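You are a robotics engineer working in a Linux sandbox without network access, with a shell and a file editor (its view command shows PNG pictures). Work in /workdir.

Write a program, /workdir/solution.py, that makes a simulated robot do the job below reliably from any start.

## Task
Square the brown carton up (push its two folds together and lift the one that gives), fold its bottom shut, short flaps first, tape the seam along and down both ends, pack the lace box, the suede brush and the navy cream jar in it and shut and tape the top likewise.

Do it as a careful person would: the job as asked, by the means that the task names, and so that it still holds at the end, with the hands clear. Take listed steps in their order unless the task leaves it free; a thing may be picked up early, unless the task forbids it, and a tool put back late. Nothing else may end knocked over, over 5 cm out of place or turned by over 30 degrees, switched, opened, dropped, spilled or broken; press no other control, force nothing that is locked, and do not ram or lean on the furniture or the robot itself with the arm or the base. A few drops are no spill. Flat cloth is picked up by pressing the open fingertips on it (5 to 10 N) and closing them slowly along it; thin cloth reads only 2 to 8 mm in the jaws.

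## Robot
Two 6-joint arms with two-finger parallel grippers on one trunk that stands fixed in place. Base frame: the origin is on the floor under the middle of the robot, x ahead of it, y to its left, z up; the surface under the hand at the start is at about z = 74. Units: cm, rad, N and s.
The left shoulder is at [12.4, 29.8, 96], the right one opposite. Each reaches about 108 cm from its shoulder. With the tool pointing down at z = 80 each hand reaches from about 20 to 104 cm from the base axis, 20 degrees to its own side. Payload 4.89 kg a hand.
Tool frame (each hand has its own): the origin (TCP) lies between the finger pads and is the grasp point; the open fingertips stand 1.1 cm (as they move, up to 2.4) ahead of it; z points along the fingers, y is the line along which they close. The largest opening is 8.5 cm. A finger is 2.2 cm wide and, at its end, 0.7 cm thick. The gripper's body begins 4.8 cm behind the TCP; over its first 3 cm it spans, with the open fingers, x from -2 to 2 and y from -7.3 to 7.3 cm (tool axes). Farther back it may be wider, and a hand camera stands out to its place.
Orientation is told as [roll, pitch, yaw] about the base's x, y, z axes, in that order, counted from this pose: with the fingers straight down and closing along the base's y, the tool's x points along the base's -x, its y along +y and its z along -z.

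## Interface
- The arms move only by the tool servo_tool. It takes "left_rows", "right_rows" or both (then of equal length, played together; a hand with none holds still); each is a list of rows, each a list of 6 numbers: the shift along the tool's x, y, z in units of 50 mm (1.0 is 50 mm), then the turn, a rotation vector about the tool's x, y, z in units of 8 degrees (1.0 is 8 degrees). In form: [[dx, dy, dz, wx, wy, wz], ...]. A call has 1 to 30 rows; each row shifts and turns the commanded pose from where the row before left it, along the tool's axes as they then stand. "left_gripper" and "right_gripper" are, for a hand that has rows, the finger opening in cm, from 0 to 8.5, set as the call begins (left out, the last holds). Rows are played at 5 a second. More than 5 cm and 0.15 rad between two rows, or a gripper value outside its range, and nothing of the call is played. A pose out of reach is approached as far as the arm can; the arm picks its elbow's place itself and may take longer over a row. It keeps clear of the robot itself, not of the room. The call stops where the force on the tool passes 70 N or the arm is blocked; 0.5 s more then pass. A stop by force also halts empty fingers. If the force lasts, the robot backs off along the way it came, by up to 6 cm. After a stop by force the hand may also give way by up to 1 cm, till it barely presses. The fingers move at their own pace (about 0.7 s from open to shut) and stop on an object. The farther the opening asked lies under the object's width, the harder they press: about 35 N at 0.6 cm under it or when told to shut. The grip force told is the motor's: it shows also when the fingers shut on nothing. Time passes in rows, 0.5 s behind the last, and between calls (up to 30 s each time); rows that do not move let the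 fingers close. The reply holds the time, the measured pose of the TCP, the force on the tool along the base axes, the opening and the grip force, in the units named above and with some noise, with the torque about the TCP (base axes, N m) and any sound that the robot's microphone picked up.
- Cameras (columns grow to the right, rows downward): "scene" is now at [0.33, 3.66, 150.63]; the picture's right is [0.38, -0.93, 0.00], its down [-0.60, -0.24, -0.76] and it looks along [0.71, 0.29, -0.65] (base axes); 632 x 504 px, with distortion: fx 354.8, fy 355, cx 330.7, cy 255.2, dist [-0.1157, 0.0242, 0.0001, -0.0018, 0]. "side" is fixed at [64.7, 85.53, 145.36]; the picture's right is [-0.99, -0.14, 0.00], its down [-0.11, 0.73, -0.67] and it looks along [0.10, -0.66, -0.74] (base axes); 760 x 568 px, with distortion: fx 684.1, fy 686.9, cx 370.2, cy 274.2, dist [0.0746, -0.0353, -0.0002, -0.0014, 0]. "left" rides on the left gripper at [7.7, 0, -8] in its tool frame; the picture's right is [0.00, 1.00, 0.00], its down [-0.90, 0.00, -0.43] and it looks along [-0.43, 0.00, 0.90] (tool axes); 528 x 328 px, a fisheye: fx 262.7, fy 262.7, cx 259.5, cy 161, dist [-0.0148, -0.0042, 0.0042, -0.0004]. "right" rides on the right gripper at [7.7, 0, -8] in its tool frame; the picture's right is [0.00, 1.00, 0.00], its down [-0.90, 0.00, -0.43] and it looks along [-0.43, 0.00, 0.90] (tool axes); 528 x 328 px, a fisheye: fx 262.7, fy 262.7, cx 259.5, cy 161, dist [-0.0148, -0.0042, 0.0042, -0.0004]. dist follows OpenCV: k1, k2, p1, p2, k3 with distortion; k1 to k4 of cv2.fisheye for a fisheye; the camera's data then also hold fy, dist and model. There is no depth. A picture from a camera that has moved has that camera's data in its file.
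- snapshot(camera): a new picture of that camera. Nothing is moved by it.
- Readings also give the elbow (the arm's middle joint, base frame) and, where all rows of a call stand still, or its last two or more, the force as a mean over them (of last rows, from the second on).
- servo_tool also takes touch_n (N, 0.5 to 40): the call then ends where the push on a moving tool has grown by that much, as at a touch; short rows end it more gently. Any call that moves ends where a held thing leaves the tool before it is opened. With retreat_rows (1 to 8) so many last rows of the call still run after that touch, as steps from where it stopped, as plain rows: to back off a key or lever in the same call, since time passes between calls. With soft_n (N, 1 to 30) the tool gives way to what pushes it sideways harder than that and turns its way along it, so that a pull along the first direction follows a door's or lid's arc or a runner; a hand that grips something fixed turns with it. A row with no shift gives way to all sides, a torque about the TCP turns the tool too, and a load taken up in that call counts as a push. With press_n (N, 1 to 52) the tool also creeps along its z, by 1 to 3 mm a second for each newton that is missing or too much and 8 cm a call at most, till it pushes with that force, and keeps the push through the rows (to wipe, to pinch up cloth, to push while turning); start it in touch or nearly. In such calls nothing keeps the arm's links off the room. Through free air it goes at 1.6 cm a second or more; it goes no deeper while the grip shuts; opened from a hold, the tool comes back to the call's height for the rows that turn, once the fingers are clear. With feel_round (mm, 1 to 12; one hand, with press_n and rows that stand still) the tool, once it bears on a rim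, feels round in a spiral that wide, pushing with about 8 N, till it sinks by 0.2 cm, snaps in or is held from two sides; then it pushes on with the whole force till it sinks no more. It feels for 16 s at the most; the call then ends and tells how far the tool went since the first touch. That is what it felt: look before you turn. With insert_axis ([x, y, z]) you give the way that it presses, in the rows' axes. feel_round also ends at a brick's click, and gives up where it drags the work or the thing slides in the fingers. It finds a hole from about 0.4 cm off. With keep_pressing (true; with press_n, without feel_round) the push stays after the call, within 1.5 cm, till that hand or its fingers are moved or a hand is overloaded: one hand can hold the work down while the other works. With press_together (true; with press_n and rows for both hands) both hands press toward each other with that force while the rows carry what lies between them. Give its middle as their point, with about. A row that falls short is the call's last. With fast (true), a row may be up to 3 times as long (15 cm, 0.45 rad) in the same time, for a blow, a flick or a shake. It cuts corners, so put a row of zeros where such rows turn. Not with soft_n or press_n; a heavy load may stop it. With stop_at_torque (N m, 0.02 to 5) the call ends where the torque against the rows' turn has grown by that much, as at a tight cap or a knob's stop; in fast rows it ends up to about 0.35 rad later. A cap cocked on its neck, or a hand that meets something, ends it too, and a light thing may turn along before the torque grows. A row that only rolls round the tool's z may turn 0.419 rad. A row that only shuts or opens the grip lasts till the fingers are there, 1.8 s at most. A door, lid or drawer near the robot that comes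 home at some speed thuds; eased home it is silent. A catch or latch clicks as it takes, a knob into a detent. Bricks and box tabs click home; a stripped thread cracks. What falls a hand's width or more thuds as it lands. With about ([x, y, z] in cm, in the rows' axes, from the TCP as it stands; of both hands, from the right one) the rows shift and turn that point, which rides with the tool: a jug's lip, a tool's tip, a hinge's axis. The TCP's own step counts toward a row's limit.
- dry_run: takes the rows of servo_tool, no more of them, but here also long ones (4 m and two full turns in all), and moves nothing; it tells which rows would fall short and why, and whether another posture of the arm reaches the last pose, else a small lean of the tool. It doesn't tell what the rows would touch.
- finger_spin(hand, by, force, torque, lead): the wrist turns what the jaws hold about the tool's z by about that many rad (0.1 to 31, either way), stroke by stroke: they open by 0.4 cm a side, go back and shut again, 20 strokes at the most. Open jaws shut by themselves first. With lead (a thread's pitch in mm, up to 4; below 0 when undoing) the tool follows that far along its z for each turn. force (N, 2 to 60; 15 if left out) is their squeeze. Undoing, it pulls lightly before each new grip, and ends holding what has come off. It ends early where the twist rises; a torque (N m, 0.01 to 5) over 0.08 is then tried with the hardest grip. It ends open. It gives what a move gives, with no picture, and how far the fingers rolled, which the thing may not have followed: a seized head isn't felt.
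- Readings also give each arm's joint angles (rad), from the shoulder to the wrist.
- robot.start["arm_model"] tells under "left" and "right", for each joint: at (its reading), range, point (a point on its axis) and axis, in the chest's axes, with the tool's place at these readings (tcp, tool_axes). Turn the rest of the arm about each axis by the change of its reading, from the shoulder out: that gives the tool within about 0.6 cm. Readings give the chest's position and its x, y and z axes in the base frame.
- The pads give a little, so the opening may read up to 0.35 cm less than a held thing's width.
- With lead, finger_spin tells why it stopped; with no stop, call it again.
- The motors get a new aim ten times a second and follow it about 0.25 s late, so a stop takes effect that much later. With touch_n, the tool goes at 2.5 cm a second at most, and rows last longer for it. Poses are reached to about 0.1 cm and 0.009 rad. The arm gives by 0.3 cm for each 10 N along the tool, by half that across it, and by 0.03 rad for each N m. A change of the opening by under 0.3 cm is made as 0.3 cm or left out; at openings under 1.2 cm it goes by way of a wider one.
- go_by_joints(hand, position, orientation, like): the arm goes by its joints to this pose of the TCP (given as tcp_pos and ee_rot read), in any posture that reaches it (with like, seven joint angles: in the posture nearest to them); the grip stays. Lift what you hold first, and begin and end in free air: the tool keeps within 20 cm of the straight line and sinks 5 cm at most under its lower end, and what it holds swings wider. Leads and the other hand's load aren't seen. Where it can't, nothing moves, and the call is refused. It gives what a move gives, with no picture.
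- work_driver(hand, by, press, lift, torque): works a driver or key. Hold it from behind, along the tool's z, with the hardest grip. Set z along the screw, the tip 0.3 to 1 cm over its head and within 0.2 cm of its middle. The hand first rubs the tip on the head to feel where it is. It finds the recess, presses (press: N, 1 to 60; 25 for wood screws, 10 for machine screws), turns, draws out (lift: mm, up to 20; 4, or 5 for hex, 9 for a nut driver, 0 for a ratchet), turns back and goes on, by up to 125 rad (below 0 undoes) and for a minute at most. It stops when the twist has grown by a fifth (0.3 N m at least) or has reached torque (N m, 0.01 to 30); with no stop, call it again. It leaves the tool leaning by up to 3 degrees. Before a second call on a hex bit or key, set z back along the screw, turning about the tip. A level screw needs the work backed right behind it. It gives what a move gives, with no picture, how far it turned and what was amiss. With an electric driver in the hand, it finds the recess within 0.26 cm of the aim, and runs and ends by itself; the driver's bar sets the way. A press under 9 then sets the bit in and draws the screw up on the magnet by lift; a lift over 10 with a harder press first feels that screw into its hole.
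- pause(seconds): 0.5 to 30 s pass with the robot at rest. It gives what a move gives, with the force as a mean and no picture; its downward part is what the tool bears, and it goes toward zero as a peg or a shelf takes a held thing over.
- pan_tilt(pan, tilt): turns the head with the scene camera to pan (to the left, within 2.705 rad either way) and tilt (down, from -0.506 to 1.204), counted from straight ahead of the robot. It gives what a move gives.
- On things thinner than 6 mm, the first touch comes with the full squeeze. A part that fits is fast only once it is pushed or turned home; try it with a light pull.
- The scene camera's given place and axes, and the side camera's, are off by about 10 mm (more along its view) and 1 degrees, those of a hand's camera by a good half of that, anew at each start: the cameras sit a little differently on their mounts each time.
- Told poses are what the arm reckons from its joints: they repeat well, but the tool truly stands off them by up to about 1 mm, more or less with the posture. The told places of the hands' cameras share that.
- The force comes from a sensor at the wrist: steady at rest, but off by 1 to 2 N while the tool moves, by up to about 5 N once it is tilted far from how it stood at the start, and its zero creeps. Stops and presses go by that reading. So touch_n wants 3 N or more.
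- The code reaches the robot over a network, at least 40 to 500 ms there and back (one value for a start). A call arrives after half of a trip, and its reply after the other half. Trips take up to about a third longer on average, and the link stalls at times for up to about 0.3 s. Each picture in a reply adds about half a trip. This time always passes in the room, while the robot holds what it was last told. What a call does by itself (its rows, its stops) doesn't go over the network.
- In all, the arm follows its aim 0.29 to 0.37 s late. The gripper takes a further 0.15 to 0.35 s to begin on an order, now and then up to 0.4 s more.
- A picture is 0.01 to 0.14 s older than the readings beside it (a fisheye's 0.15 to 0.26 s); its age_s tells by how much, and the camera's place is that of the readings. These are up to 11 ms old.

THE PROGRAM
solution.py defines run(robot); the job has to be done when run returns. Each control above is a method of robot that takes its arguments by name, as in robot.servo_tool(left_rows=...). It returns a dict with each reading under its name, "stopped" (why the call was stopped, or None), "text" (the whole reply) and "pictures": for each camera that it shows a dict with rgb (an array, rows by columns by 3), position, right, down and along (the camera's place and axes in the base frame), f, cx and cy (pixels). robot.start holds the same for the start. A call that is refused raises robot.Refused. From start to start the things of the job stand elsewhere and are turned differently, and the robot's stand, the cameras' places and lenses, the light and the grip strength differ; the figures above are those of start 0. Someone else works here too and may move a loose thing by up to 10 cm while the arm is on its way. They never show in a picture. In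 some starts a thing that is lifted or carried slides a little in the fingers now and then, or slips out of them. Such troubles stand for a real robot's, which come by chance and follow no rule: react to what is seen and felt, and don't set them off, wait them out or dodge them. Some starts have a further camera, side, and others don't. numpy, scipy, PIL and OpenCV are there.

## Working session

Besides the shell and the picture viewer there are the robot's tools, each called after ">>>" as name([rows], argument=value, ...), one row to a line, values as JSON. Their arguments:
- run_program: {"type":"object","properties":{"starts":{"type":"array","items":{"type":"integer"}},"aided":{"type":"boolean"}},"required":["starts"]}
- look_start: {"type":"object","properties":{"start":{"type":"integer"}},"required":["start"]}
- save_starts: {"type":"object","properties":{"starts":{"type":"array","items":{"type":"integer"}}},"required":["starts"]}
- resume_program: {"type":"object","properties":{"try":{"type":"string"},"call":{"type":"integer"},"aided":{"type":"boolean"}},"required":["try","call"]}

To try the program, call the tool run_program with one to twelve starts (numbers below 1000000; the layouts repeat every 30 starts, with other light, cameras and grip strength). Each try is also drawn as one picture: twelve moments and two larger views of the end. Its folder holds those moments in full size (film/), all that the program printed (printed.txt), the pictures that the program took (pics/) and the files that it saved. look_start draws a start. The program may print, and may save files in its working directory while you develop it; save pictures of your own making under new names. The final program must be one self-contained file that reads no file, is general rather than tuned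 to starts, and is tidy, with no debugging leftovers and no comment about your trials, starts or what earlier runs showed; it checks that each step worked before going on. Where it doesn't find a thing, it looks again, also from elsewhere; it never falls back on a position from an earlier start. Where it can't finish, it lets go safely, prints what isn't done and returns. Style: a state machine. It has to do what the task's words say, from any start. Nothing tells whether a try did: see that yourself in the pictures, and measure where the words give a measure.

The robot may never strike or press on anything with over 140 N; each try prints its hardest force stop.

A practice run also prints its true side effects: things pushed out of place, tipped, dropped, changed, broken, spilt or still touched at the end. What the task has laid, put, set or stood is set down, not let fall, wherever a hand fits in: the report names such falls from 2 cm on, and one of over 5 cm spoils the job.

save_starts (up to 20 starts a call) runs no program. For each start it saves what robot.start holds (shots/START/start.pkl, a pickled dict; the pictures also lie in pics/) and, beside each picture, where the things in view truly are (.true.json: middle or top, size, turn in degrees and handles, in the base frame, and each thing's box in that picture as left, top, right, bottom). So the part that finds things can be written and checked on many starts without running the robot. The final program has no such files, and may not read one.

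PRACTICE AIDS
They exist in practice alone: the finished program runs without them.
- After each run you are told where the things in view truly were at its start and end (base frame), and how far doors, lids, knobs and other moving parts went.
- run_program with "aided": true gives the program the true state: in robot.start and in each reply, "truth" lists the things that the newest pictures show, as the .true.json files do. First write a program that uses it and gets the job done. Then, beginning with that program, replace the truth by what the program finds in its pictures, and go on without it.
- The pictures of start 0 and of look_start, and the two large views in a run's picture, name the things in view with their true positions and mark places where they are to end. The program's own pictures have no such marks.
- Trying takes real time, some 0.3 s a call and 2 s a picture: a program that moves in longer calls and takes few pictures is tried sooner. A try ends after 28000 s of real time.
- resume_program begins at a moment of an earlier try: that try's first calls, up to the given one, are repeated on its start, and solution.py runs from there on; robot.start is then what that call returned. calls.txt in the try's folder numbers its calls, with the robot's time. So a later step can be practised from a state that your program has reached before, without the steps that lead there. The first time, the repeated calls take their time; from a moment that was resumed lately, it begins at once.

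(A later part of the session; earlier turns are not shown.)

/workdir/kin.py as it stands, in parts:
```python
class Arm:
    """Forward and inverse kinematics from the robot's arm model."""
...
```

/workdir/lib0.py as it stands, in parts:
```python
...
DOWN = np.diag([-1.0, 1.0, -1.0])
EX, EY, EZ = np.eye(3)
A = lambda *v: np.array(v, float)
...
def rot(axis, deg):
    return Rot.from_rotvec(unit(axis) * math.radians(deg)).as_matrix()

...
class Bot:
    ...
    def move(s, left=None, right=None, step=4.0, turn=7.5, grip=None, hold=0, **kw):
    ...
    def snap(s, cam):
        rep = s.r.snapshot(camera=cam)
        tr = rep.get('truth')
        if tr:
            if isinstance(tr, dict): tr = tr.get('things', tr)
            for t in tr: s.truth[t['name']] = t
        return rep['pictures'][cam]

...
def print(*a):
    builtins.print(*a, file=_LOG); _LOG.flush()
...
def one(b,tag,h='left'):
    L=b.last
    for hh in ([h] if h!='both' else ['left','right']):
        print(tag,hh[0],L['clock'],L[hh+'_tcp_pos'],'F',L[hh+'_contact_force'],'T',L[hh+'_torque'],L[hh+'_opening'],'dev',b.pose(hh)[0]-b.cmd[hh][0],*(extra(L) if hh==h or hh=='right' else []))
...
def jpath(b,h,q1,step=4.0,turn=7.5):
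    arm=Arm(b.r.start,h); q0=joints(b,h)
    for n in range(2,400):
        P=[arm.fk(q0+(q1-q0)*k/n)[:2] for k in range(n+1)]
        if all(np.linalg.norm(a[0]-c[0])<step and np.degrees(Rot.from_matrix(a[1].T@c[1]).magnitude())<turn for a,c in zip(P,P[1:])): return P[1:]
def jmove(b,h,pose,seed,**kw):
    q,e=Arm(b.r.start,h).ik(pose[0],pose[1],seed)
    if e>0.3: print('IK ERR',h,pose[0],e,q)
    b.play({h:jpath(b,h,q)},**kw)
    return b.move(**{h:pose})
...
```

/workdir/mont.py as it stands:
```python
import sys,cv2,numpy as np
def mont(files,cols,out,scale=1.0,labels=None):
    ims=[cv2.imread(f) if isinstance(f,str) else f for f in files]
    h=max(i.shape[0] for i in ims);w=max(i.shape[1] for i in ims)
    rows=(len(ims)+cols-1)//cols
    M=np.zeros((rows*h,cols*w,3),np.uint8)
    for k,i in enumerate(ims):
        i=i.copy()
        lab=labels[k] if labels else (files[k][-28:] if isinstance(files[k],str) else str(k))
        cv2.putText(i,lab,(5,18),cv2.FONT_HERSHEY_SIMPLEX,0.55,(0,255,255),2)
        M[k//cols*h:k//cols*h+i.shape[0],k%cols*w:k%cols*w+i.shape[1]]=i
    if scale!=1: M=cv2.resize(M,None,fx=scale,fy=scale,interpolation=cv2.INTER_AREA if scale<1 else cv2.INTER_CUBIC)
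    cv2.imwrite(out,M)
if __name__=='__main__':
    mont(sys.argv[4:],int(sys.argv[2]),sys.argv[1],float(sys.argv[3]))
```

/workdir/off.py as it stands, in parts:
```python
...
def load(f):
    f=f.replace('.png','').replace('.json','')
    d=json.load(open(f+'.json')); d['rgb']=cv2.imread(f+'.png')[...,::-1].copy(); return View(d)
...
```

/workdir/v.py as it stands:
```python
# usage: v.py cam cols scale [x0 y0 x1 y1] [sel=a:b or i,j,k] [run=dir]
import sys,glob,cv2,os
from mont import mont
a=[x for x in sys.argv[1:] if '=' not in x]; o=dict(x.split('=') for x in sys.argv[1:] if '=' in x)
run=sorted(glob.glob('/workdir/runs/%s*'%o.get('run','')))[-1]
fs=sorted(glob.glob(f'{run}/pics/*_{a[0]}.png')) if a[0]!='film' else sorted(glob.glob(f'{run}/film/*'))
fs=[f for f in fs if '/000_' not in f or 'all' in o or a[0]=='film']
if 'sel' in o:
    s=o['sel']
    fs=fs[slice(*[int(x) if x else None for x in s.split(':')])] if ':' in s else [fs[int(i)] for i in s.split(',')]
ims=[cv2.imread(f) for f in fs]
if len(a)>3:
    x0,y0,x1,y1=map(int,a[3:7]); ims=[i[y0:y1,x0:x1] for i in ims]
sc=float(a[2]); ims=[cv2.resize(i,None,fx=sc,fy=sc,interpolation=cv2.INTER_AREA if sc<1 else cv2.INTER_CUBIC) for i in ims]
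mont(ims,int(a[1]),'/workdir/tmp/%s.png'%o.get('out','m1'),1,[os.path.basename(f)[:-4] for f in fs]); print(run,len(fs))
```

>>> run_program(starts=[3], aided=true)

```text
start 3: the program ran to its end; ended at 60 s after 28 calls; force stops 0; side effects: none; picture: runs/008_start3/film.png
truly, at the start (base frame, cm): brown carton middle [82.3, 36.0, 74.2], turned -90.0 degrees; lace box middle [94.8, -1.2, 75.4], turned 107.0 degrees; brown carton inside top [77.9, 36.0, 82.8], turned -90.0 degrees; suede brush middle [83.3, 1.3, 76.0], turned -2.0 degrees; navy cream jar middle [70.8, -0.4, 76.1], turned 89.0 degrees; brown carton left bottom flap middle [73.3, 39.5, 74.9], turned to 0.0 degrees (shut 90.0, open 0.0); brown carton front bottom flap middle [72.9, 36.0, 74.2], turned to 0.0 degrees (shut 90.0, open 0.0); brown carton left wall middle [82.3, 39.5, 74.9], turned to 2.0 degrees (shut 90.0, open 0.0); brown carton back bottom flap middle [72.9, 19.0, 75.2], turned to 0.0 degrees (shut 90.0, open 0.0); brown carton right bottom flap middle [73.3, 15.5, 74.5], turned to -0.0 degrees (shut 90.0, open 0.0); red tape gun middle [87.2, 57.4, 76.9], turned 10.0 degrees; brown carton left top flap middle [91.3, 39.5, 74.9], turned to 0.0 degrees (shut 90.0, open 0.0); brown carton back wall middle [82.3, 19.0, 75.2], turned to 178.0 degrees (shut 90.0, open 0.0)
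truly, at the end (base frame, cm): brown carton middle [82.2, 25.2, 74.2], turned -90.0 degrees; lace box middle [94.8, -1.2, 75.4], turned 107.0 degrees; suede brush middle [83.3, 0.8, 76.0], turned -1.0 degrees; navy cream jar middle [70.8, -0.4, 76.1], turned 89.0 degrees; brown carton back wall middle [82.2, 15.5, 88.5], turned to 124.8 degrees (shut 90.0, open 0.0); red tape gun middle [87.2, 57.4, 76.9], turned 10.0 degrees; brown carton back bottom flap middle [72.8, 15.5, 88.5], turned to 0.0 degrees (shut 90.0, open 0.0); brown carton back top flap middle [91.6, 15.5, 88.5], turned to 0.0 degrees (shut 90.0, open 0.0); brown carton right wall middle [82.1, 8.2, 81.2], turned to 55.2 degrees (shut 90.0, open 0.0); brown carton left wall middle [82.3, 32.5, 81.5], turned to 55.2 degrees (shut 90.0, open 0.0); brown carton right bottom flap middle [73.2, 8.2, 81.2], turned to -0.0 degrees (shut 90.0, open 0.0); brown carton left bottom flap middle [73.3, 32.5, 81.5], turned to 0.0 degrees (shut 90.0, open 0.0); brown carton left top flap middle [91.3, 32.5, 81.5], turned to 0.0 degrees (shut 90.0, open 0.0); brown carton front bottom flap middle [72.8, 25.2, 74.2], turned to 0.1 degrees (shut 90.0, open 0.0); brown carton front top flap middle [91.6, 25.1, 74.2], turned to 0.1 degrees (shut 90.0, open 0.0); leaflet middle [115.7, 27.5, 87.3], turned -90.0 degrees
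truly, parts that move: brown carton left bottom flap turns from 90 (shut) to 0 (open) degrees: 0 at the start, 0 to 0 on the way, 0 at the end; brown carton front bottom flap turns from 90 (shut) to 0 (open) degrees: 0 at the start, 0 to 0.1 on the way, 0.1 at the end; brown carton left wall turns from 90 (shut) to 0 (open) degrees: 2 at the start, 2 to 117.8 on the way, 55.2 at the end; brown carton back bottom flap turns from 90 (shut) to 0 (open) degrees: 0 at the start, 0 to 0 on the way, 0 at the end; brown carton right bottom flap turns from 90 (shut) to 0 (open) degrees: -0 at the start, -0 to -0 on the way, -0 at the end; brown carton left top flap turns from 90 (shut) to 0 (open) degrees: 0 at the start, 0 to 0 on the way, 0 at the end; brown carton back wall turns from 90 (shut) to 0 (open) degrees: 178 at the start, 62.2 to 178 on the way, 124.8 at the end; brown carton back top flap turns from 90 (shut) to 0 (open) degrees: 0 at the start, 0 to 0 on the way, 0 at the end
```

```bash
cd /workdir; python3 v.py side 4 0.7 100 0 660 560; cut -c1-190 $(ls -d runs/* | tail -1)/log.txt
```

```text
/workdir/runs/008_start3 9
[pre] t=4.3 stop=None
     l [82.33, 49.86, 77.97] [0.002, -0.003, -1.566] F [-0.4, 0.4, 0.0] T [-0.06, -0.06, -0.02] o 6.05 0.0 q [-0.28, 0.87, 0.0, 1.27, 2.14, 1.57, -1.84]
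     r [82.36, 9.18, 80.31] [0.434, 0.0, -0.003] F [-0.2, -1.2, -1.5] T [0.26, -0.01, -0.01] o 8.53 0.0 q [0.34, 1.14, 0.0, 0.76, 2.06, 1.16, 0.37]
down l 6.6 [82.28, 49.86, 75.94] F [0.0, -0.3, 0.5] T [0.07, -0.01, 0.01] 6.05 dev [-0.02  0.06 -0.06]
down r 6.6 [82.37, 9.21, 77.77] F [-0.6, -0.7, 8.3] T [-0.34, 0.08, -0.03] 8.53 dev [0.07 0.02 0.48]
6.6 l 9.2 [82.29, 49.85, 75.95] F [0.0, -0.3, 0.3] T [0.07, 0.0, 0.02] 6.05 dev [-0.01  0.05 -0.05]
6.6 r 9.2 [82.35, 9.95, 77.82] F [1.4, -2.7, 8.8] T [-0.54, 0.1, 0.09] 8.53 dev [ 0.05 -0.04  0.53]
7.2 l 11.0 [82.28, 49.86, 75.95] F [-0.1, -0.3, 0.0] T [0.06, -0.01, 0.02] 6.05 dev [-0.02  0.06 -0.05]
7.2 r 11.0 [82.39, 10.58, 77.85] F [0.2, -2.1, 9.5] T [-0.55, 0.07, 0.01] 8.53 dev [ 0.09 -0.01  0.56]
7.6 l 12.8 [82.29, 49.85, 75.95] F [0.3, -0.3, 0.1] T [0.07, 0.04, 0.02] 6.05 dev [-0.01  0.05 -0.05]
7.6 r 12.8 [82.39, 10.94, 77.83] F [0.0, -1.4, 9.0] T [-0.54, 0.09, 0.0] 8.53 dev [ 0.09 -0.05  0.54]
8.0 l 14.7 [82.29, 49.9, 75.95] F [0.0, 2.4, 0.6] T [0.04, 0.03, -0.07] 6.05 dev [-0.01  0.1  -0.05]
8.0 r 14.7 [82.39, 11.34, 77.79] F [0.4, -2.7, 7.3] T [-0.49, 0.09, 0.02] 8.53 dev [ 0.09 -0.05  0.5 ]
8.4 l 16.6 [82.28, 50.0, 76.0] F [-0.1, 5.5, 2.3] T [0.12, 0.07, -0.11] 6.05 dev [-0.02  0.2   0.  ]
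8.4 r 16.6 [82.44, 11.49, 77.74] F [0.5, -7.8, 7.2] T [-0.51, 0.12, 0.03] 8.57 dev [ 0.14 -0.3   0.45]
    bc left wall {'centre': [82.3, 40.5, 74.9], 'axis': [-1.0, 0.0, 0.0], 'pivot': [82.3, 32.0, 75.0], 'now': 2.0}
    bc back wall {'centre': [82.3, 20.0, 75.1], 'axis': [-1.0, 0.0, 0.0], 'pivot': [82.3, 8.0, 74.9], 'now': 178.0}
5 l 19.4 [82.3, 50.09, 75.94] F [-0.3, 7.4, 1.0] T [0.1, 0.06, -0.14] 6.05 dev [ 0.    0.29 -0.06]
5 r 19.4 [82.4, 11.49, 78.65] F [0.3, -8.4, -1.9] T [0.11, -0.01, -0.01] 8.57 dev [ 0.1  -0.29 -0.08]
10 l 21.4 [82.3, 50.11, 75.94] F [-0.6, 7.8, 1.3] T [0.15, 0.01, -0.13] 6.05 dev [ 0.    0.31 -0.06]
10 r 21.4 [82.38, 11.53, 80.07] F [0.8, -10.1, -1.7] T [0.11, 0.1, 0.03] 8.57 dev [ 0.08 -0.37 -0.08]
    bc back wall {'centre': [82.3, 20.1, 76.6], 'axis': [-1.0, 0.0, 0.0], 'pivot': [82.3, 8.2, 77.1], 'now': 178.0}
{'name': 'brown carton', 'centre': [82.3, 36.0, 74.2], 'size': [24.0, 10.1, 0.4], 'yaw': -90.0, 'tilt': 0, 'foot_top_z': [74.0, 74.3]}
20 l 24.5 [82.27, 50.32, 75.95] F [0.3, 12.8, -1.0] T [0.23, 0.07, -0.06] 6.05 dev [-0.03  0.52 -0.05]
20 r 24.5 [82.51, 11.96, 82.91] F [0.3, -15.5, -0.1] T [-0.1, -0.01, 0.03] 8.57 dev [ 0.21 -0.51 -0.  ]
30 l 26.8 [82.25, 50.2, 75.91] F [-0.4, 10.2, -0.8] T [0.13, 0.01, -0.07] 6.05 dev [-0.05  0.4  -0.09]
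30 r 26.8 [82.42, 13.14, 85.55] F [0.3, -11.1, 0.8] T [0.0, 0.06, -0.02] 8.57 dev [ 0.12 -0.34  0.04]
    bc back wall {'centre': [82.3, 22.0, 82.5], 'axis': [-1.0, 0.0, 0.0], 'pivot': [82.4, 10.0, 82.3], 'now': 152.3}
{'name': 'brown carton', 'centre': [82.3, 37.0, 74.2], 'size': [24.0, 10.1, 0.4], 'yaw': -90.0, 'tilt': 0, 'foot_top_z': [74.0, 74.3]}
45 l 30.1 [82.24, 50.23, 75.88] F [-0.1, 11.5, -1.5] T [0.09, 0.04, -0.06] 6.05 dev [-0.06  0.43 -0.12]
45 r 30.1 [82.49, 15.4, 89.17] F [-0.1, -11.0, 4.0] T [-0.11, 0.07, 0.04] 8.57 dev [ 0.19 -0.35  0.24]
60 l 32.8 [82.24, 50.1, 75.89] F [-0.4, 8.2, -1.4] T [0.09, 0.0, -0.1] 6.05 dev [-0.06  0.3  -0.11]
60 r 32.8 [82.39, 18.62, 91.88] F [0.4, -7.8, 3.9] T [0.14, 0.04, -0.01] 8.57 dev [ 0.09 -0.13  0.3 ]
    bc back wall {'centre': [82.3, 28.5, 89.4], 'axis': [-1.0, 0.0, 0.0], 'pivot': [82.3, 16.5, 89.2], 'now': 119.3}
{'name': 'brown carton', 'centre': [82.3, 36.8, 74.2], 'size': [24.0, 10.1, 0.4], 'yaw': -90.0, 'tilt': 0, 'foot_top_z': [74.0, 74.4]}
75 l 36.1 [82.23, 50.48, 75.94] F [-0.4, 18.2, -1.4] T [-1.48, -0.04, -0.03] 6.05 dev [-0.07  0.68 -0.06]
75 r 36.1 [82.46, 21.61, 93.79] F [-0.7, -18.4, 6.7] T [-0.32, 0.13, -0.02] 8.68 dev [ 0.16 -0.66  0.49]
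90 l 38.7 [82.25, 49.93, 75.95] F [-0.1, 4.3, 0.3] T [-0.52, 0.0, -0.02] 6.05 dev [-0.05  0.13 -0.05]
90 r 38.7 [82.13, 25.94, 94.08] F [-0.3, -4.4, 1.7] T [0.23, 0.07, -0.03] 8.57 dev [-0.17 -0.12  0.1 ]
    bc back wall {'centre': [82.3, 33.2, 89.7], 'axis': [-1.0, 0.0, 0.0], 'pivot': [82.2, 21.2, 89.5], 'now': 62.8}
    bc right wall {'centre': [82.2, 17.2, 82.0], 'axis': [-1.0, 0.0, 0.0], 'pivot': [82.2, 13.4, 74.3], 'now': 117.2}
{'name': 'brown carton', 'centre': [82.3, 36.8, 74.2], 'size': [24.0, 10.1, 0.4], 'yaw': -90.0, 'tilt': 0, 'foot_top_z': [74.0, 74.4]}
100 l 40.7 [82.25, 49.93, 75.95] F [-0.3, 4.4, -0.1] T [-0.53, -0.04, -0.02] 6.05 dev [-0.05  0.13 -0.05]
100 r 40.7 [82.13, 25.94, 94.08] F [-0.5, -4.5, 1.4] T [0.26, 0.05, -0.05] 8.57 dev [-0.17 -2.66  0.25] right hand out of reach, approached as far as the arm can: row 1 (row 1: joint 3 at it
110 l 42.3 [82.25, 49.91, 75.91] F [-0.2, 3.9, -0.4] T [-0.44, 0.0, -0.03] 6.05 dev [-0.05  0.11 -0.09]
110 r 42.3 [81.97, 26.64, 93.8] F [-0.1, -4.2, 1.5] T [0.24, 0.04, -0.03] 8.6 dev [-0.33 -4.41  0.6 ] right hand out of reach, approached as far as the arm can: row 2 (row 2: joint 3 at its 
    bc back wall {'centre': [82.2, 33.1, 89.6], 'axis': [-1.0, 0.01, 0.0], 'pivot': [82.2, 21.1, 89.4], 'now': 62.2}
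    bc right wall {'centre': [82.2, 17.0, 82.0], 'axis': [-1.0, 0.01, 0.0], 'pivot': [82.1, 13.2, 74.3], 'now': 117.8}
{'name': 'brown carton', 'centre': [82.3, 36.8, 74.2], 'size': [24.0, 10.1, 0.4], 'yaw': -90.0, 'tilt': 0, 'foot_top_z': [74.0, 74.4]}
    bc left wall {'centre': [82.3, 32.5, 81.5], 'axis': [-1.0, 0.0, 0.0], 'pivot': [82.2, 27.5, 88.3], 'now': 55.2}
    bc back wall {'centre': [82.2, 15.5, 88.5], 'axis': [-1.0, 0.0, 0.0], 'pivot': [82.1, 3.5, 88.3], 'now': 124.8}
    bc right wall {'centre': [82.1, 8.2, 81.2], 'axis': [-1.0, 0.0, 0.0], 'pivot': [82.2, 13.2, 74.3], 'now': 55.2}
    bc left wall {'centre': [82.3, 32.5, 81.5], 'axis': [-1.0, 0.0, 0.0], 'pivot': [82.2, 27.5, 88.3], 'now': 55.2}
    bc back wall {'centre': [82.2, 15.5, 88.5], 'axis': [-1.0, 0.0, 0.0], 'pivot': [82.1, 3.5, 88.3], 'now': 124.8}
    bc right wall {'centre': [82.1, 8.2, 81.2], 'axis': [-1.0, 0.0, 0.0], 'pivot': [82.2, 13.2, 74.3], 'now': 55.2}
```

View /workdir/tmp/m1.png

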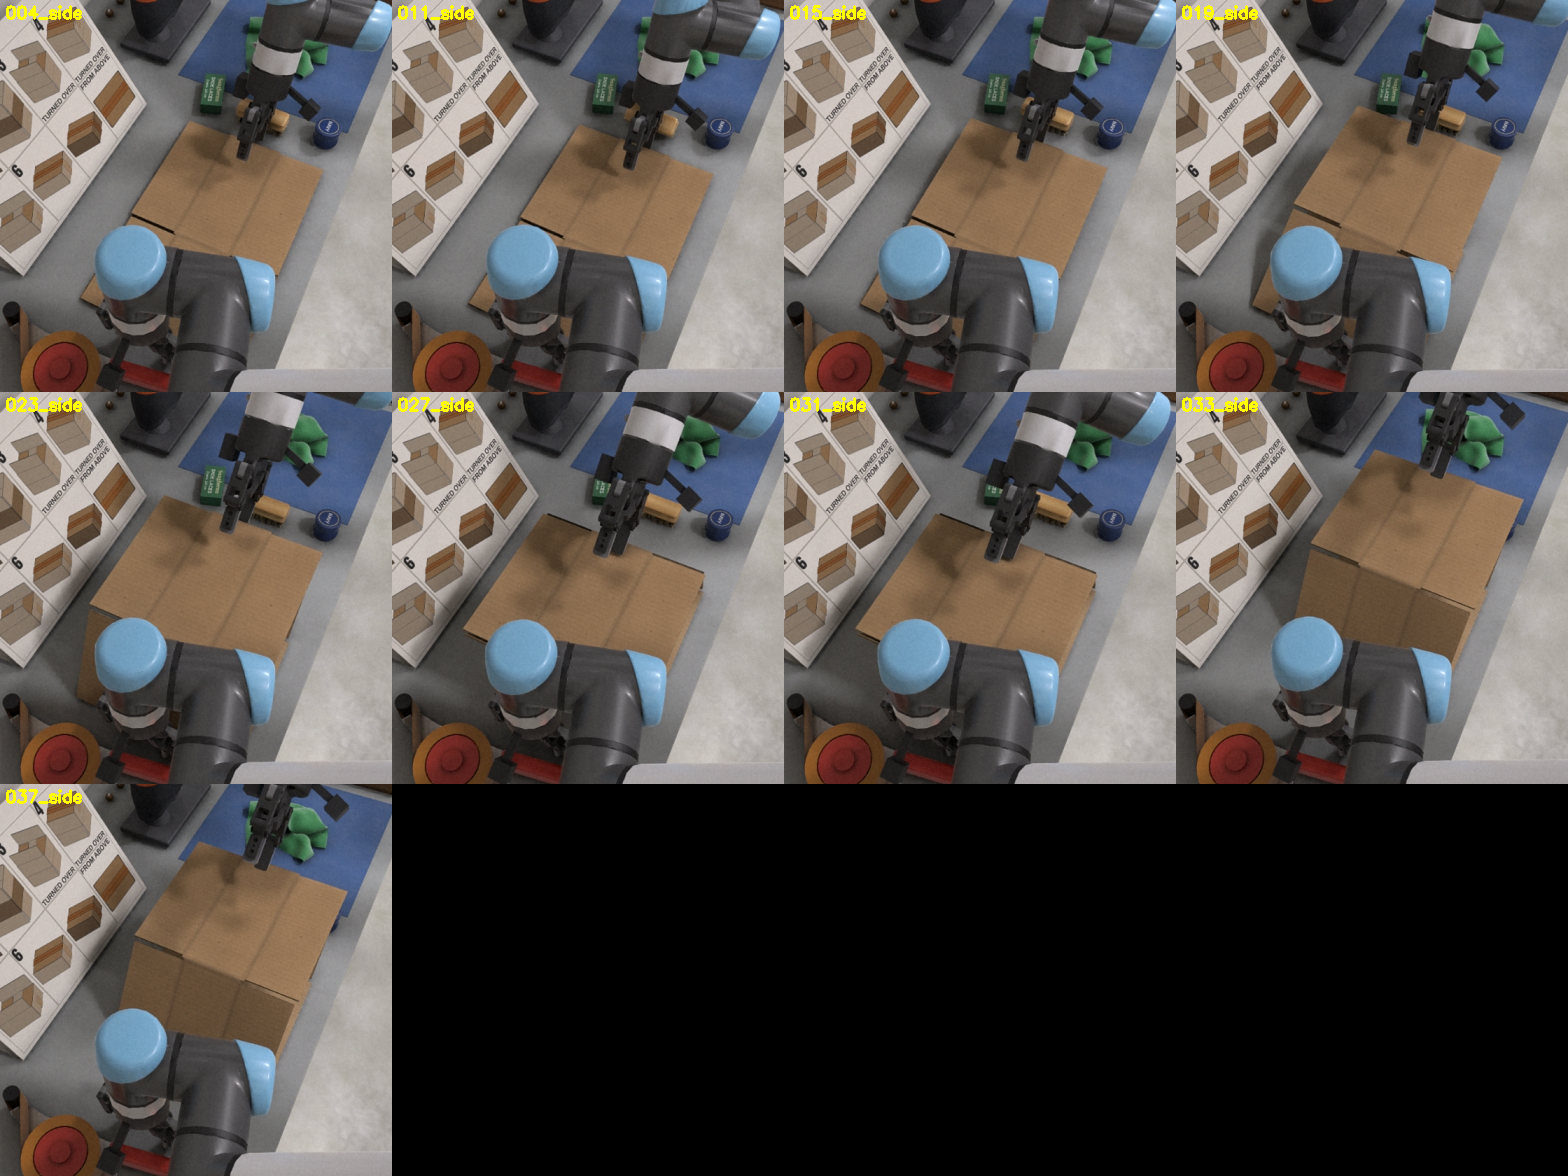

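```bash
cd /workdir; python3 - <<'E'
s=open('lib0.py').read()
s=s.replace("arm=Arm(b.r.start,h)","arm=Arm(START(b),h)").replace("Arm(b.r.start,h).ik","Arm(START(b),h).ik")
s+='''
def START(b):
    import pickle
    return b.r.start if 'arm_model' in b.r.start else pickle.load(open('/workdir/shots/3/start.pkl','rb'))
def ang(b,*cams):
    for c in cams: b.snap(c)
    print('   ANG',{n.replace('brown carton ',''):t['now'] for n,t in b.truth.items() if 'now' in t}, b.truth.get('brown carton inside'))
'''
open('lib0.py','w').write(s)
E
cat > e2.py <<'E'
def tipdown(tip,R,open_=8.5,side=0,ahead=1.1):
    return (np.asarray(tip)-R@A(0,side*open_/2,ahead),R)
def run(robot):
    b = Bot(robot)
    for o,t in ((8.5,0),(6,0),(3,0),(0,0),(0,30),(8.5,30)):
        R=rot(EY,-0)@rot(EX,t)@DOWN
        b.move(right=(A(68,-22,81),R),grip={'right':o},hold=4)
        b.move(right=(A(68,-22,74),R),touch_n=5,step=0.4); one(b,(o,t),'right')
    b.move(right=(A(68,-15,90),DOWN))
    X=82.3
    RLh=rot(EZ,-90)@DOWN
    t=25
    RRh=rot(EX,t)@DOWN
    tipB=A(X,5.8,75.1)
    b.move(left=[(A(X,49.6,95),RLh),(A(X,49.6,78),RLh)],right=[tipdown(tipB+A(0,0,15),RRh,side=-1),tipdown(tipB+A(0,0,3),RRh,side=-1)],grip={'left':6,'right':8.5})
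    b.move(left=(A(X,49.6,76.1),RLh),right=tipdown(tipB,RRh,side=-1),step=1)
    b.move(right=tipdown(A(X,8.2,75.1),RRh,side=-1),step=1,hold=3); one(b,'push','both')
    def both(th,sh):
        r=15.7; a=math.radians(th); pit=min(th,60)/60*25
        R=rot(EY,-pit)@rot(EX,t+min(th,90)/90*20)@DOWN
        RL_=rot(EX,-22*min(1,th/80))@RLh
        return tipdown(A(X,49.6-sh,74.25+0.4*min(1,th/80)),RL_,ahead=1.85),tipdown(A(X,24-sh-r*math.cos(a),75.1+(r-0.6)*math.sin(a)),R,side=-1)
    for th in (10,30,45,60,70):
        l,r=both(th,th/70*9)
        b.move(left=l,right=r,step=1,hold=3); one(b,th,'both')
        if th in(30,70): ang(b,'side')
    # corner-in-jaws: TCP follows the corner
    P=A(X,24.5-9,74.3)
    def corner(th,pre):
        a=math.radians(th); c=P+A(0,-17*math.cos(a),17*math.sin(a))
        R=rot(EY,-25)@rot(EX,90-th/2)@DOWN
        depth=4.25/math.tan(a/2)
        return (c+R[:,2]*(depth-1.7)-A(0,-math.cos(a),math.sin(a))*pre,R)
    for th in (80,90):
        b.move(right=corner(th,0.0),step=1,hold=3); one(b,th,'both'); ang(b,'side')
    b.move(right=corner(90,0.4),step=1,hold=3); one(b,th,'both')
    p,R=b.cmd['left']; b.move(left=[(p+A(0,3,3),R),(A(60,55,100),R)]); one(b,'away','right'); ang(b,'side')
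    for mx in (130,145,160):
        b.move(right=[corner(th,0.4) for th in range(95,mx+1,5)],step=1.5,hold=3); one(b,mx,'right'); ang(b,'side')
        b.move(right=[corner(th,0.3) for th in range(mx,94,-5)],step=1.5,hold=3); one(b,95,'right')
        b.move(right=[corner(th,-1) for th in range(95,64,-5)],step=1.5,hold=3); one(b,65,'right'); ang(b,'side')
        b.move(right=[corner(th,-1) for th in range(65,91,5)]+[corner(90,0.4)],step=1.5,hold=3); one(b,90,'right'); 
E
cat lib0.py kin.py cam.py e2.py > solution.py
```

```text
(no output)
```

>>> run_program(starts=[3], aided=true)

```text
start 3: the program ran to its end; ended at 117 s after 48 calls; force stops 0; side effects: carton back is still touched; picture: runs/009_start3/film.png
truly, at the start (base frame, cm): brown carton middle [82.3, 36.0, 74.2], turned -90.0 degrees; lace box middle [94.8, -1.2, 75.4], turned 107.0 degrees; brown carton inside top [77.9, 36.0, 82.8], turned -90.0 degrees; suede brush middle [83.3, 1.3, 76.0], turned -2.0 degrees; navy cream jar middle [70.8, -0.4, 76.1], turned 89.0 degrees; brown carton left bottom flap middle [73.3, 39.5, 74.9], turned to 0.0 degrees (shut 90.0, open 0.0); brown carton front bottom flap middle [72.9, 36.0, 74.2], turned to 0.0 degrees (shut 90.0, open 0.0); brown carton left wall middle [82.3, 39.5, 74.9], turned to 2.0 degrees (shut 90.0, open 0.0); brown carton back bottom flap middle [72.9, 19.0, 75.2], turned to 0.0 degrees (shut 90.0, open 0.0); brown carton right bottom flap middle [73.3, 15.5, 74.5], turned to -0.0 degrees (shut 90.0, open 0.0); red tape gun middle [87.2, 57.4, 76.9], turned 10.0 degrees; brown carton left top flap middle [91.3, 39.5, 74.9], turned to 0.0 degrees (shut 90.0, open 0.0); brown carton back wall middle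 [82.3, 19.0, 75.2], turned to 178.0 degrees (shut 90.0, open 0.0)
truly, at the end (base frame, cm): brown carton middle [82.9, 27.3, 74.2], turned -87.0 degrees; lace box middle [94.8, -1.2, 75.4], turned 107.0 degrees; brown carton inside top [78.5, 27.1, 82.8], turned -87.0 degrees; suede brush middle [83.3, 0.9, 76.0], turned -2.0 degrees; navy cream jar middle [70.8, -0.4, 76.1], turned 89.0 degrees; brown carton right wall middle [83.6, 15.4, 82.9], turned to 92.0 degrees (shut 90.0, open 0.0); brown carton back wall middle [82.9, 27.9, 91.5], turned to 88.0 degrees (shut 90.0, open 0.0); brown carton right bottom flap middle [74.6, 15.0, 82.8], turned to -0.0 degrees (shut 90.0, open 0.0); brown carton right top flap middle [92.5, 15.9, 82.8], turned to -0.0 degrees (shut 90.0, open 0.0); brown carton back bottom flap middle [73.5, 27.4, 91.5], turned to 0.0 degrees (shut 90.0, open 0.0); brown carton back top flap middle [92.3, 28.4, 91.5], turned to 0.0 degrees (shut 90.0, open 0.0); brown carton front bottom flap middle [73.6, 26.8, 74.2], turned to 0.7 degrees (shut 90.0, open 0.0); brown carton front top flap middle [92.3, 27.8, 74.2], turned to 0.2 degrees (shut 90.0, open 0.0); brown carton left wall middle [82.3, 39.8, 82.9], turned to 92.0 degrees (shut 90.0, open 0.0); brown carton left bottom flap middle [73.3, 39.3, 82.9], turned to 0.0 degrees (shut 90.0, open 0.0); brown carton left top flap middle [91.3, 40.2, 82.9], turned to 0.0 degrees (shut 90.0, open 0.0)
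truly, parts that move: brown carton left bottom flap turns from 90 (shut) to 0 (open) degrees: 0 at the start, 0 to 0 on the way, 0 at the end; brown carton front bottom flap turns from 90 (shut) to 0 (open) degrees: 0 at the start, 0 to 0.7 on the way, 0.7 at the end; brown carton left wall turns from 90 (shut) to 0 (open) degrees: 2 at the start, 2 to 135.1 on the way, 92 at the end; brown carton back bottom flap turns from 90 (shut) to 0 (open) degrees: 0 at the start, 0 to 0 on the way, 0 at the end; brown carton right bottom flap turns from 90 (shut) to 0 (open) degrees: -0 at the start, -0 to -0 on the way, -0 at the end; brown carton left top flap turns from 90 (shut) to 0 (open) degrees: 0 at the start, 0 to 0 on the way, 0 at the end; brown carton back wall turns from 90 (shut) to 0 (open) degrees: 178 at the start, 45 to 178 on the way, 88 at the end; brown carton back top flap turns from 90 (shut) to 0 (open) degrees: 0 at the start, 0 to 0 on the way, 0 at the end
```

```bash
cd /workdir; python3 v.py side 4 0.6 100 0 660 560; cut -c1-330 $(ls -d runs/* | tail -1)/log.txt | sed -E "s/'[a-z]+ (bottom|top) flap': -?0.[0-9],? ?//g; s/stopped in.*//"
```

```text
/workdir/runs/009_start3 11
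(8.5, 0) r 7.8 [67.99, -22.01, 75.24] F [-0.1, 0.1, 0.9] T [-0.01, 0.01, 0.0] 8.53 dev [0. 0. 0.] 
(6, 0) r 14.1 [68.02, -21.98, 76.05] F [0.3, 0.3, 0.8] T [-0.03, -0.02, 0.02] 6.05 dev [0. 0. 0.] 
(3, 0) r 20.0 [67.94, -21.96, 76.53] F [-0.2, -0.3, 1.1] T [0.0, -0.05, 0.02] 2.95 dev [0. 0. 0.] 
(0, 0) r 26.1 [68.03, -22.04, 76.58] F [0.0, 0.1, 0.9] T [-0.01, -0.03, 0.01] 0.0 dev [0. 0. 0.] 
(0, 30) r 32.4 [68.01, -21.96, 76.43] F [0.3, -1.6, 0.1] T [0.3, 0.09, 0.04] 0.0 dev [0. 0. 0.] 
(8.5, 30) r 38.0 [68.01, -21.97, 77.47] F [0.5, -1.2, -1.0] T [0.29, 0.03, 0.01] 8.5 dev [0. 0. 0.] 
push l 48.4 [82.3, 49.89, 76.1] F [-0.1, 6.4, 0.5] T [0.16, 0.05, -0.05] 6.05 dev [0.   0.29 0.  ]
push r 48.4 [82.27, 11.37, 77.87] F [0.9, -8.7, 3.0] T [-0.2, 0.14, 0.05] 8.53 dev [-0.03 -0.22 -0.02]
10 l 50.7 [82.28, 48.81, 76.04] F [0.1, 10.4, -1.6] T [0.11, 0.0, -0.06] 6.05 dev [-0.02  0.41 -0.11]
10 r 50.7 [82.01, 10.23, 80.39] F [0.1, -11.3, -0.7] T [-0.04, 0.07, 0.02] 8.57 dev [-0.08 -0.3  -0.25]
30 l 53.6 [82.3, 46.46, 76.16] F [0.2, 11.6, -2.1] T [-0.01, 0.18, -0.07] 6.05 dev [ 0.    0.45 -0.07]
30 r 53.6 [81.62, 9.25, 85.68] F [-1.3, -11.8, 1.9] T [-0.08, -0.06, -0.06] 8.57 dev [ 0.01 -0.34 -0.06]
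   ANG {'left wall': 28.6, 'back wall': 151.4, } {'name': 'brown carton inside', 'top': [77.8, 33.0, 83.0], 'size': [22.8, 15.8], 'yaw': -90.0}
45 l 56.8 [82.29, 44.73, 76.22] F [-0.4, 13.8, -2.2] T [0.03, -0.09, -0.07] 6.05 dev [-0.01  0.52 -0.06]
45 r 56.8 [81.24, 9.62, 89.13] F [-1.2, -12.1, 5.8] T [-0.28, -0.12, -0.12] 8.57 dev [ 0.01 -0.34  0.19]
60 l 59.1 [82.32, 42.87, 76.33] F [0.7, 11.4, -2.1] T [0.02, 0.02, -0.12] 6.05 dev [0.02 0.46 0.01]
60 r 59.1 [80.87, 10.89, 91.71] F [-0.5, -9.4, 9.3] T [-0.22, -0.17, -0.14] 8.53 dev [ 0.05 -0.2   0.36]
70 l 61.3 [82.32, 41.56, 76.35] F [-1.0, 9.5, -2.2] T [-0.09, -0.09, -0.28] 6.05 dev [0.02 0.35 0.  ]
70 r 61.3 [80.83, 12.1, 92.82] F [-1.1, -7.0, 8.8] T [-0.06, -0.19, -0.14] 8.42 dev [ 0.05 -0.04  0.27]
   ANG {'left wall': 72.8, 'back wall': 107.2, } {'name': 'brown carton inside', 'top': [77.6, 27.6, 83.3], 'size': [22.8, 15.8], 'yaw': -91.0}
80 l 64.8 [82.26, 41.31, 76.13] F [0.1, 5.2, -4.8] T [-0.03, 0.09, 0.15] 6.05 dev [-0.04  0.1  -0.22]
80 r 64.8 [83.06, 15.14, 89.59] F [-4.7, -5.8, 10.2] T [0.66, 0.01, -0.19] 8.6 dev [-0.15  0.01  0.51]
   ANG {'left wall': 82.2, 'back wall': 97.8, } {'name': 'brown carton inside', 'top': [78.4, 27.0, 83.1], 'size': [22.8, 15.8], 'yaw': -87.0}
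90 l 67.8 [82.23, 41.49, 76.16] F [1.0, 10.0, -6.1] T [-0.72, 0.11, 0.2] 6.05 dev [-0.07  0.28 -0.19]
90 r 67.8 [83.07, 17.12, 90.07] F [-3.5, -11.6, 8.7] T [0.54, -0.07, 0.01] 8.64 dev [ 0.01 -0.18  0.4 ]
   ANG {'left wall': 89.6, 'back wall': 90.4, } {'name': 'brown carton inside', 'top': [78.5, 27.0, 83.1], 'size': [22.8, 15.8], 'yaw': -8
90 l 70.4 [82.21, 41.5, 76.16] F [0.7, 10.2, -6.5] T [-0.72, 0.09, 0.21] 6.05 dev [-0.09  0.29 -0.19]
90 r 70.4 [83.07, 17.14, 90.07] F [-3.8, -12.2, 15.3] T [0.5, -0.02, -0.03] 8.64 dev [ 0.01 -0.16  0.8 ]
away r 74.8 [83.03, 17.36, 89.96] F [-1.9, -5.1, 13.6] T [0.35, -0.04, -0.18] 8.6 dev [-0.03  0.06  0.69]
   ANG {'left wall': 89.0, 'back wall': 91.0, } {'name': 'brown carton inside', 'top': [78.5, 27.3, 82.8], 'size': [22.8, 15.8], 'yaw': -8
130 r 78.7 [82.27, 26.41, 86.63] F [-1.8, -0.2, 1.8] T [0.27, -0.13, -0.09] 8.53 dev [-0.14  0.12 -0.15]
   ANG {'left wall': 133.7, 'back wall': 46.3, 'right wall': 133.7} {'name': 'brown carton inside', 'top': [78.6, 26.5, 82.8], 'size': [
95 r 82.7 [82.96, 18.55, 89.75] F [-0.3, 0.1, 7.3] T [0.55, 0.06, -0.27] 8.57 dev [-0.02  0.11  0.28]
65 r 85.8 [83.43, 12.1, 88.52] F [-1.4, -4.3, 5.9] T [0.66, 0.11, -0.19] 8.53 dev [0.   0.01 0.33]
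   ANG {'left wall': 72.9, 'back wall': 107.1, 'right wall': 72.9} {'name': 'brown carton inside', 'top': [78.6, 26.5, 82.8], 'size': [2
90 r 89.6 [82.97, 17.43, 89.7] F [-0.6, -3.4, 9.0] T [0.72, 0.12, -0.09] 8.53 dev [-0.09  0.13  0.43]
145 r 92.8 [82.43, 28.34, 86.54] F [-3.3, -10.8, 24.0] T [0.76, 0.03, 0.11] 8.64 dev [ 0.28 -0.65  2.41] right hand out of reach, approached as far as the arm can: row 11 (row 11: joint 3 at its end (1 is at the shoulder); short by 1.1 cm and 0.035 rad)
   ANG {'left wall': 135.0, 'back wall': 45.0, 'right wall': 135.0} {'name': 'brown carton inside', 'top': [78.7, 27.6, 82.8], 'size': [
95 r 95.3 [82.35, 25.92, 87.16] F [-2.0, -1.2, 0.4] T [0.31, -0.21, -0.14] 8.53 dev [0. 0. 0.] 
65 r 99.3 [83.48, 11.85, 88.97] F [0.5, -4.3, 11.7] T [0.81, 0.3, -0.23] 8.57 dev [ 0.05 -0.24  0.78]
   ANG {'left wall': 79.7, 'back wall': 100.3, 'right wall': 79.7} {'name': 'brown carton inside', 'top': [78.5, 26.7, 82.8], 'size': [2
90 r 103.1 [83.02, 17.26, 89.95] F [-2.2, -3.1, 10.0] T [0.57, 0.04, -0.15] 8.57 dev [-0.04 -0.04  0.68]
160 r 106.4 [82.41, 28.25, 86.53] F [0.8, -10.0, 28.2] T [0.92, 0.07, -0.06] 8.64 dev [ 0.51 -2.68  5.7 ] right hand out of reach, approached as far as the arm can: row 11 (row 11: joint 3 at its end (1 is at the shoulder); short by 0.8 cm and 0.017 rad)
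   ANG {'left wall': 135.1, 'back wall': 45.0, 'right wall': 135.1} {'name': 'brown carton inside', 'top': [78.7, 27.4, 82.8], 'size': [
95 r 109.2 [82.47, 25.82, 87.92] F [-1.6, -0.6, 0.2] T [0.22, -0.13, -0.12] 8.53 dev [0. 0. 0.] 
65 r 113.3 [83.51, 11.94, 89.12] F [0.5, -3.7, 14.7] T [0.88, 0.37, -0.25] 8.57 dev [ 0.08 -0.15  0.93]
   ANG {'left wall': 83.8, 'back wall': 96.3, 'right wall': 83.8} {'name': 'brown carton inside', 'top': [78.5, 27.1, 82.8], 'size': [22
90 r 117.0 [83.0, 17.35, 89.9] F [-1.3, -1.9, 9.6] T [0.71, 0.12, -0.11] 8.53 dev [-0.06  0.05  0.63]
```

View /workdir/tmp/m1.png

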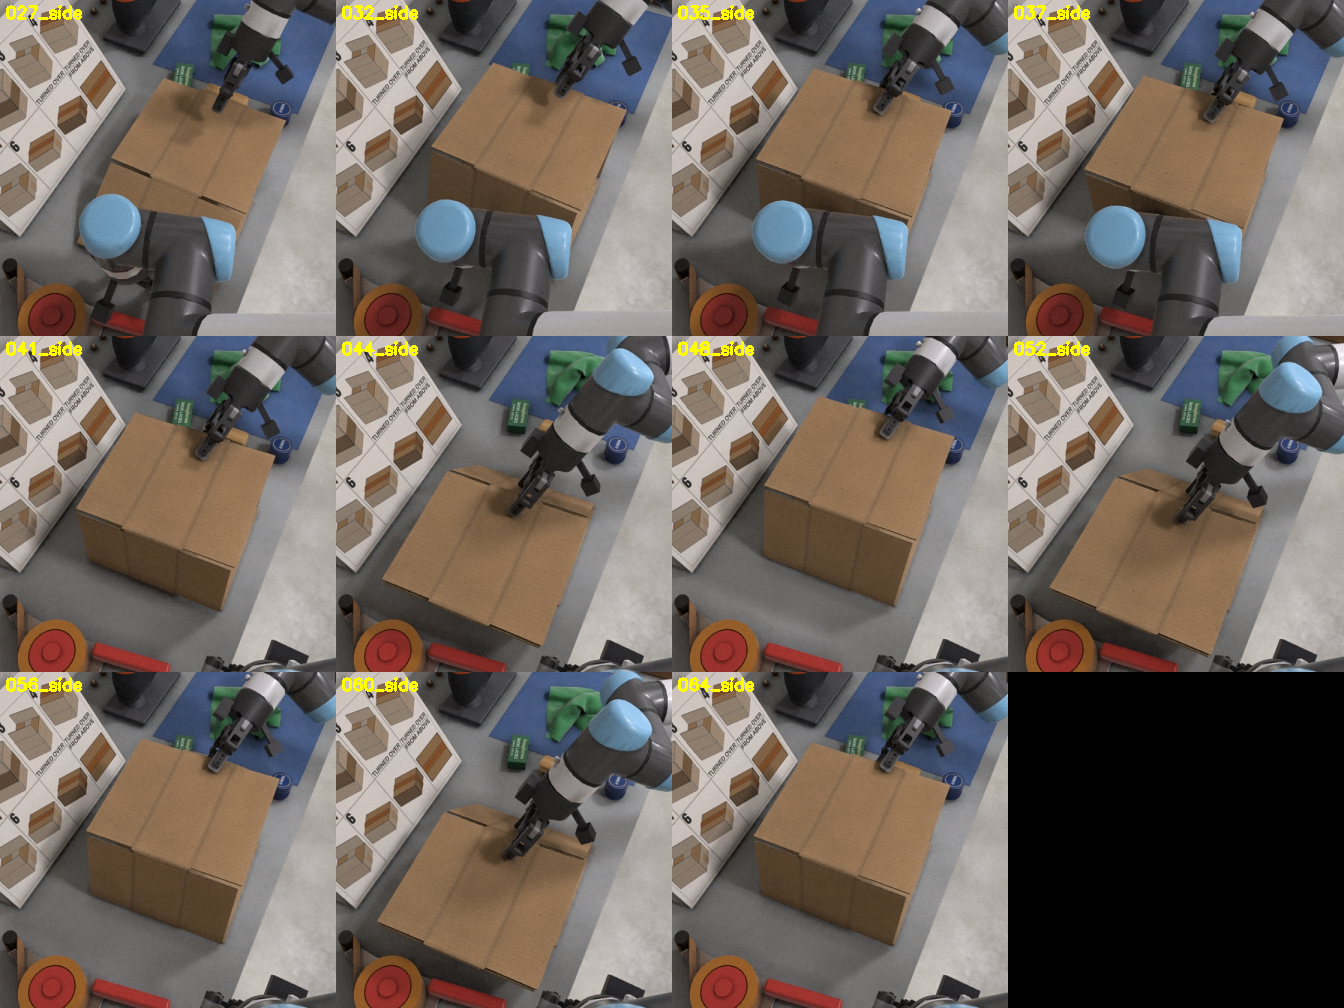

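```bash
cd /workdir
cat > e3.py <<'E'
def run(robot):
    b = Bot(robot)
    b.move(right=(b.cmd['right'][0]-A(0,0,0.3),None))
    H=A(77.6,39.5,83); R=rot(EY,-80)@DOWN@rot(EZ,0)
    G=rot(EZ,3)
    def tip(a,r=6):
        a=math.radians(a); n=A(-math.sin(a),math.cos(a),0)
        return (H+G@(A(-r*math.cos(a),-r*math.sin(a),0)+0.9*n)-R[:,2]*2.0,R)
    b.move(left=[(A(58,46,90),R),tip(-30)],grip={'left':0})
    for mx in (45,90,120,145):
        b.move(left=[tip(a) for a in range(-10,mx+1,5)],step=1.5,hold=3); one(b,mx); ang(b,'left','scene')
        b.move(left=[tip(a) for a in range(mx,-11,-5)],step=1.5,hold=3); one(b,0); ang(b,'left')
    robot.pause(seconds=20); ang(b,'left')
    b.move(left=(A(58,46,90),R))
    p,R=b.cmd['right']; b.move(right=[(p+A(0,-1,3),R),(p+A(0,-10,8),R)],step=1,hold=4); ang(b,'side')
    robot.pause(seconds=20); ang(b,'side')
E
cat lib0.py kin.py cam.py e3.py > solution.py
```

```text
(no output)
```

>>> resume_program(try="009_start3", call=48, aided=true)

```text
start 3: the program ran to its end; ended at 237 s after 31 calls; force stops 0; side effects: none; picture: runs/010_start3/film.png
truly, at the start (base frame, cm): brown carton middle [82.3, 36.0, 74.2], turned -90.0 degrees; lace box middle [94.8, -1.2, 75.4], turned 107.0 degrees; brown carton inside top [77.9, 36.0, 82.8], turned -90.0 degrees; suede brush middle [83.3, 1.3, 76.0], turned -2.0 degrees; navy cream jar middle [70.8, -0.4, 76.1], turned 89.0 degrees; brown carton left bottom flap middle [73.3, 39.5, 74.9], turned to 0.0 degrees (shut 90.0, open 0.0); brown carton front bottom flap middle [72.9, 36.0, 74.2], turned to 0.0 degrees (shut 90.0, open 0.0); brown carton left wall middle [82.3, 39.5, 74.9], turned to 2.0 degrees (shut 90.0, open 0.0); brown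 carton back bottom flap middle [72.9, 19.0, 75.2], turned to 0.0 degrees (shut 90.0, open 0.0); brown carton right bottom flap middle [73.3, 15.5, 74.5], turned to -0.0 degrees (shut 90.0, open 0.0); red tape gun middle [87.2, 57.4, 76.9], turned 10.0 degrees; brown carton left top flap middle [91.3, 39.5, 74.9], turned to 0.0 degrees (shut 90.0, open 0.0); brown carton back wall middle [82.3, 19.0, 75.2], turned to 178.0 degrees (shut 90.0, open 0.0)
truly, at the end (base frame, cm): brown carton middle [83.8, 27.0, 74.2], turned -92.0 degrees; lace box middle [94.8, -1.2, 75.4], turned 107.0 degrees; brown carton inside top [79.3, 27.1, 82.8], turned -92.0 degrees; suede brush middle [83.3, 0.9, 76.0], turned -2.0 degrees; navy cream jar middle [70.8, -0.4, 76.1], turned 89.0 degrees; brown carton right wall middle [83.3, 14.6, 82.9], turned to 88.6 degrees (shut 90.0, open 0.0); brown carton right bottom flap middle [74.3, 14.9, 82.8], turned to -0.0 degrees (shut 90.0, open 0.0); brown carton right top flap middle [92.3, 14.3, 82.8], turned to -0.0 degrees (shut 90.0, open 0.0); brown carton back wall middle [83.8, 26.6, 91.5], turned to 91.4 degrees (shut 90.0, open 0.0); brown carton back bottom flap middle [74.4, 26.9, 91.5], turned to 0.0 degrees (shut 90.0, open 0.0); brown carton back top flap middle [93.1, 26.2, 91.5], turned to 0.1 degrees (shut 90.0, open 0.0); brown carton left bottom flap middle [78.3, 35.0, 82.8], turned to 74.8 degrees (shut 90.0, open 0.0); brown carton left wall middle [84.2, 38.9, 82.9], turned to 88.6 degrees (shut 90.0, open 0.0); brown carton front bottom flap middle [74.4, 27.3, 74.2], turned to 0.7 degrees (shut 90.0, open 0.0); brown carton front top flap middle [93.2, 26.6, 74.2], turned to 0.2 degrees (shut 90.0, open 0.0);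 polishing cloth middle [86.1, -20.9, 76.1], its own corners [[80.2, -13.9, 74.2], [78.0, -23.5, 74.2], [93.2, -21.1, 74.2], [91.5, -9.6, 74.3]], 30% lying open
truly, parts that move: brown carton left bottom flap turns from 90 (shut) to 0 (open) degrees: 0 at the start, 0 to 132.5 on the way, 74.8 at the end; brown carton front bottom flap turns from 90 (shut) to 0 (open) degrees: 0 at the start, 0 to 0.7 on the way, 0.7 at the end; brown carton left wall turns from 90 (shut) to 0 (open) degrees: 2 at the start, 2 to 135.1 on the way, 88.6 at the end; brown carton back bottom flap turns from 90 (shut) to 0 (open) degrees: 0 at the start, 0 to 0 on the way, 0 at the end; brown carton right bottom flap turns from 90 (shut) to 0 (open) degrees: -0 at the start, -0 to -0 on the way, -0 at the end; brown carton left top flap turns from 90 (shut) to 0 (open) degrees: 0 at the start, 0 to 0 on the way, 0 at the end; brown carton back wall turns from 90 (shut) to 0 (open) degrees: 178 at the start, 45 to 178 on the way, 91.4 at the end; brown carton back top flap turns from 90 (shut) to 0 (open) degrees: 0 at the start, 0 to 0.1 on the way, 0.1 at the end
```

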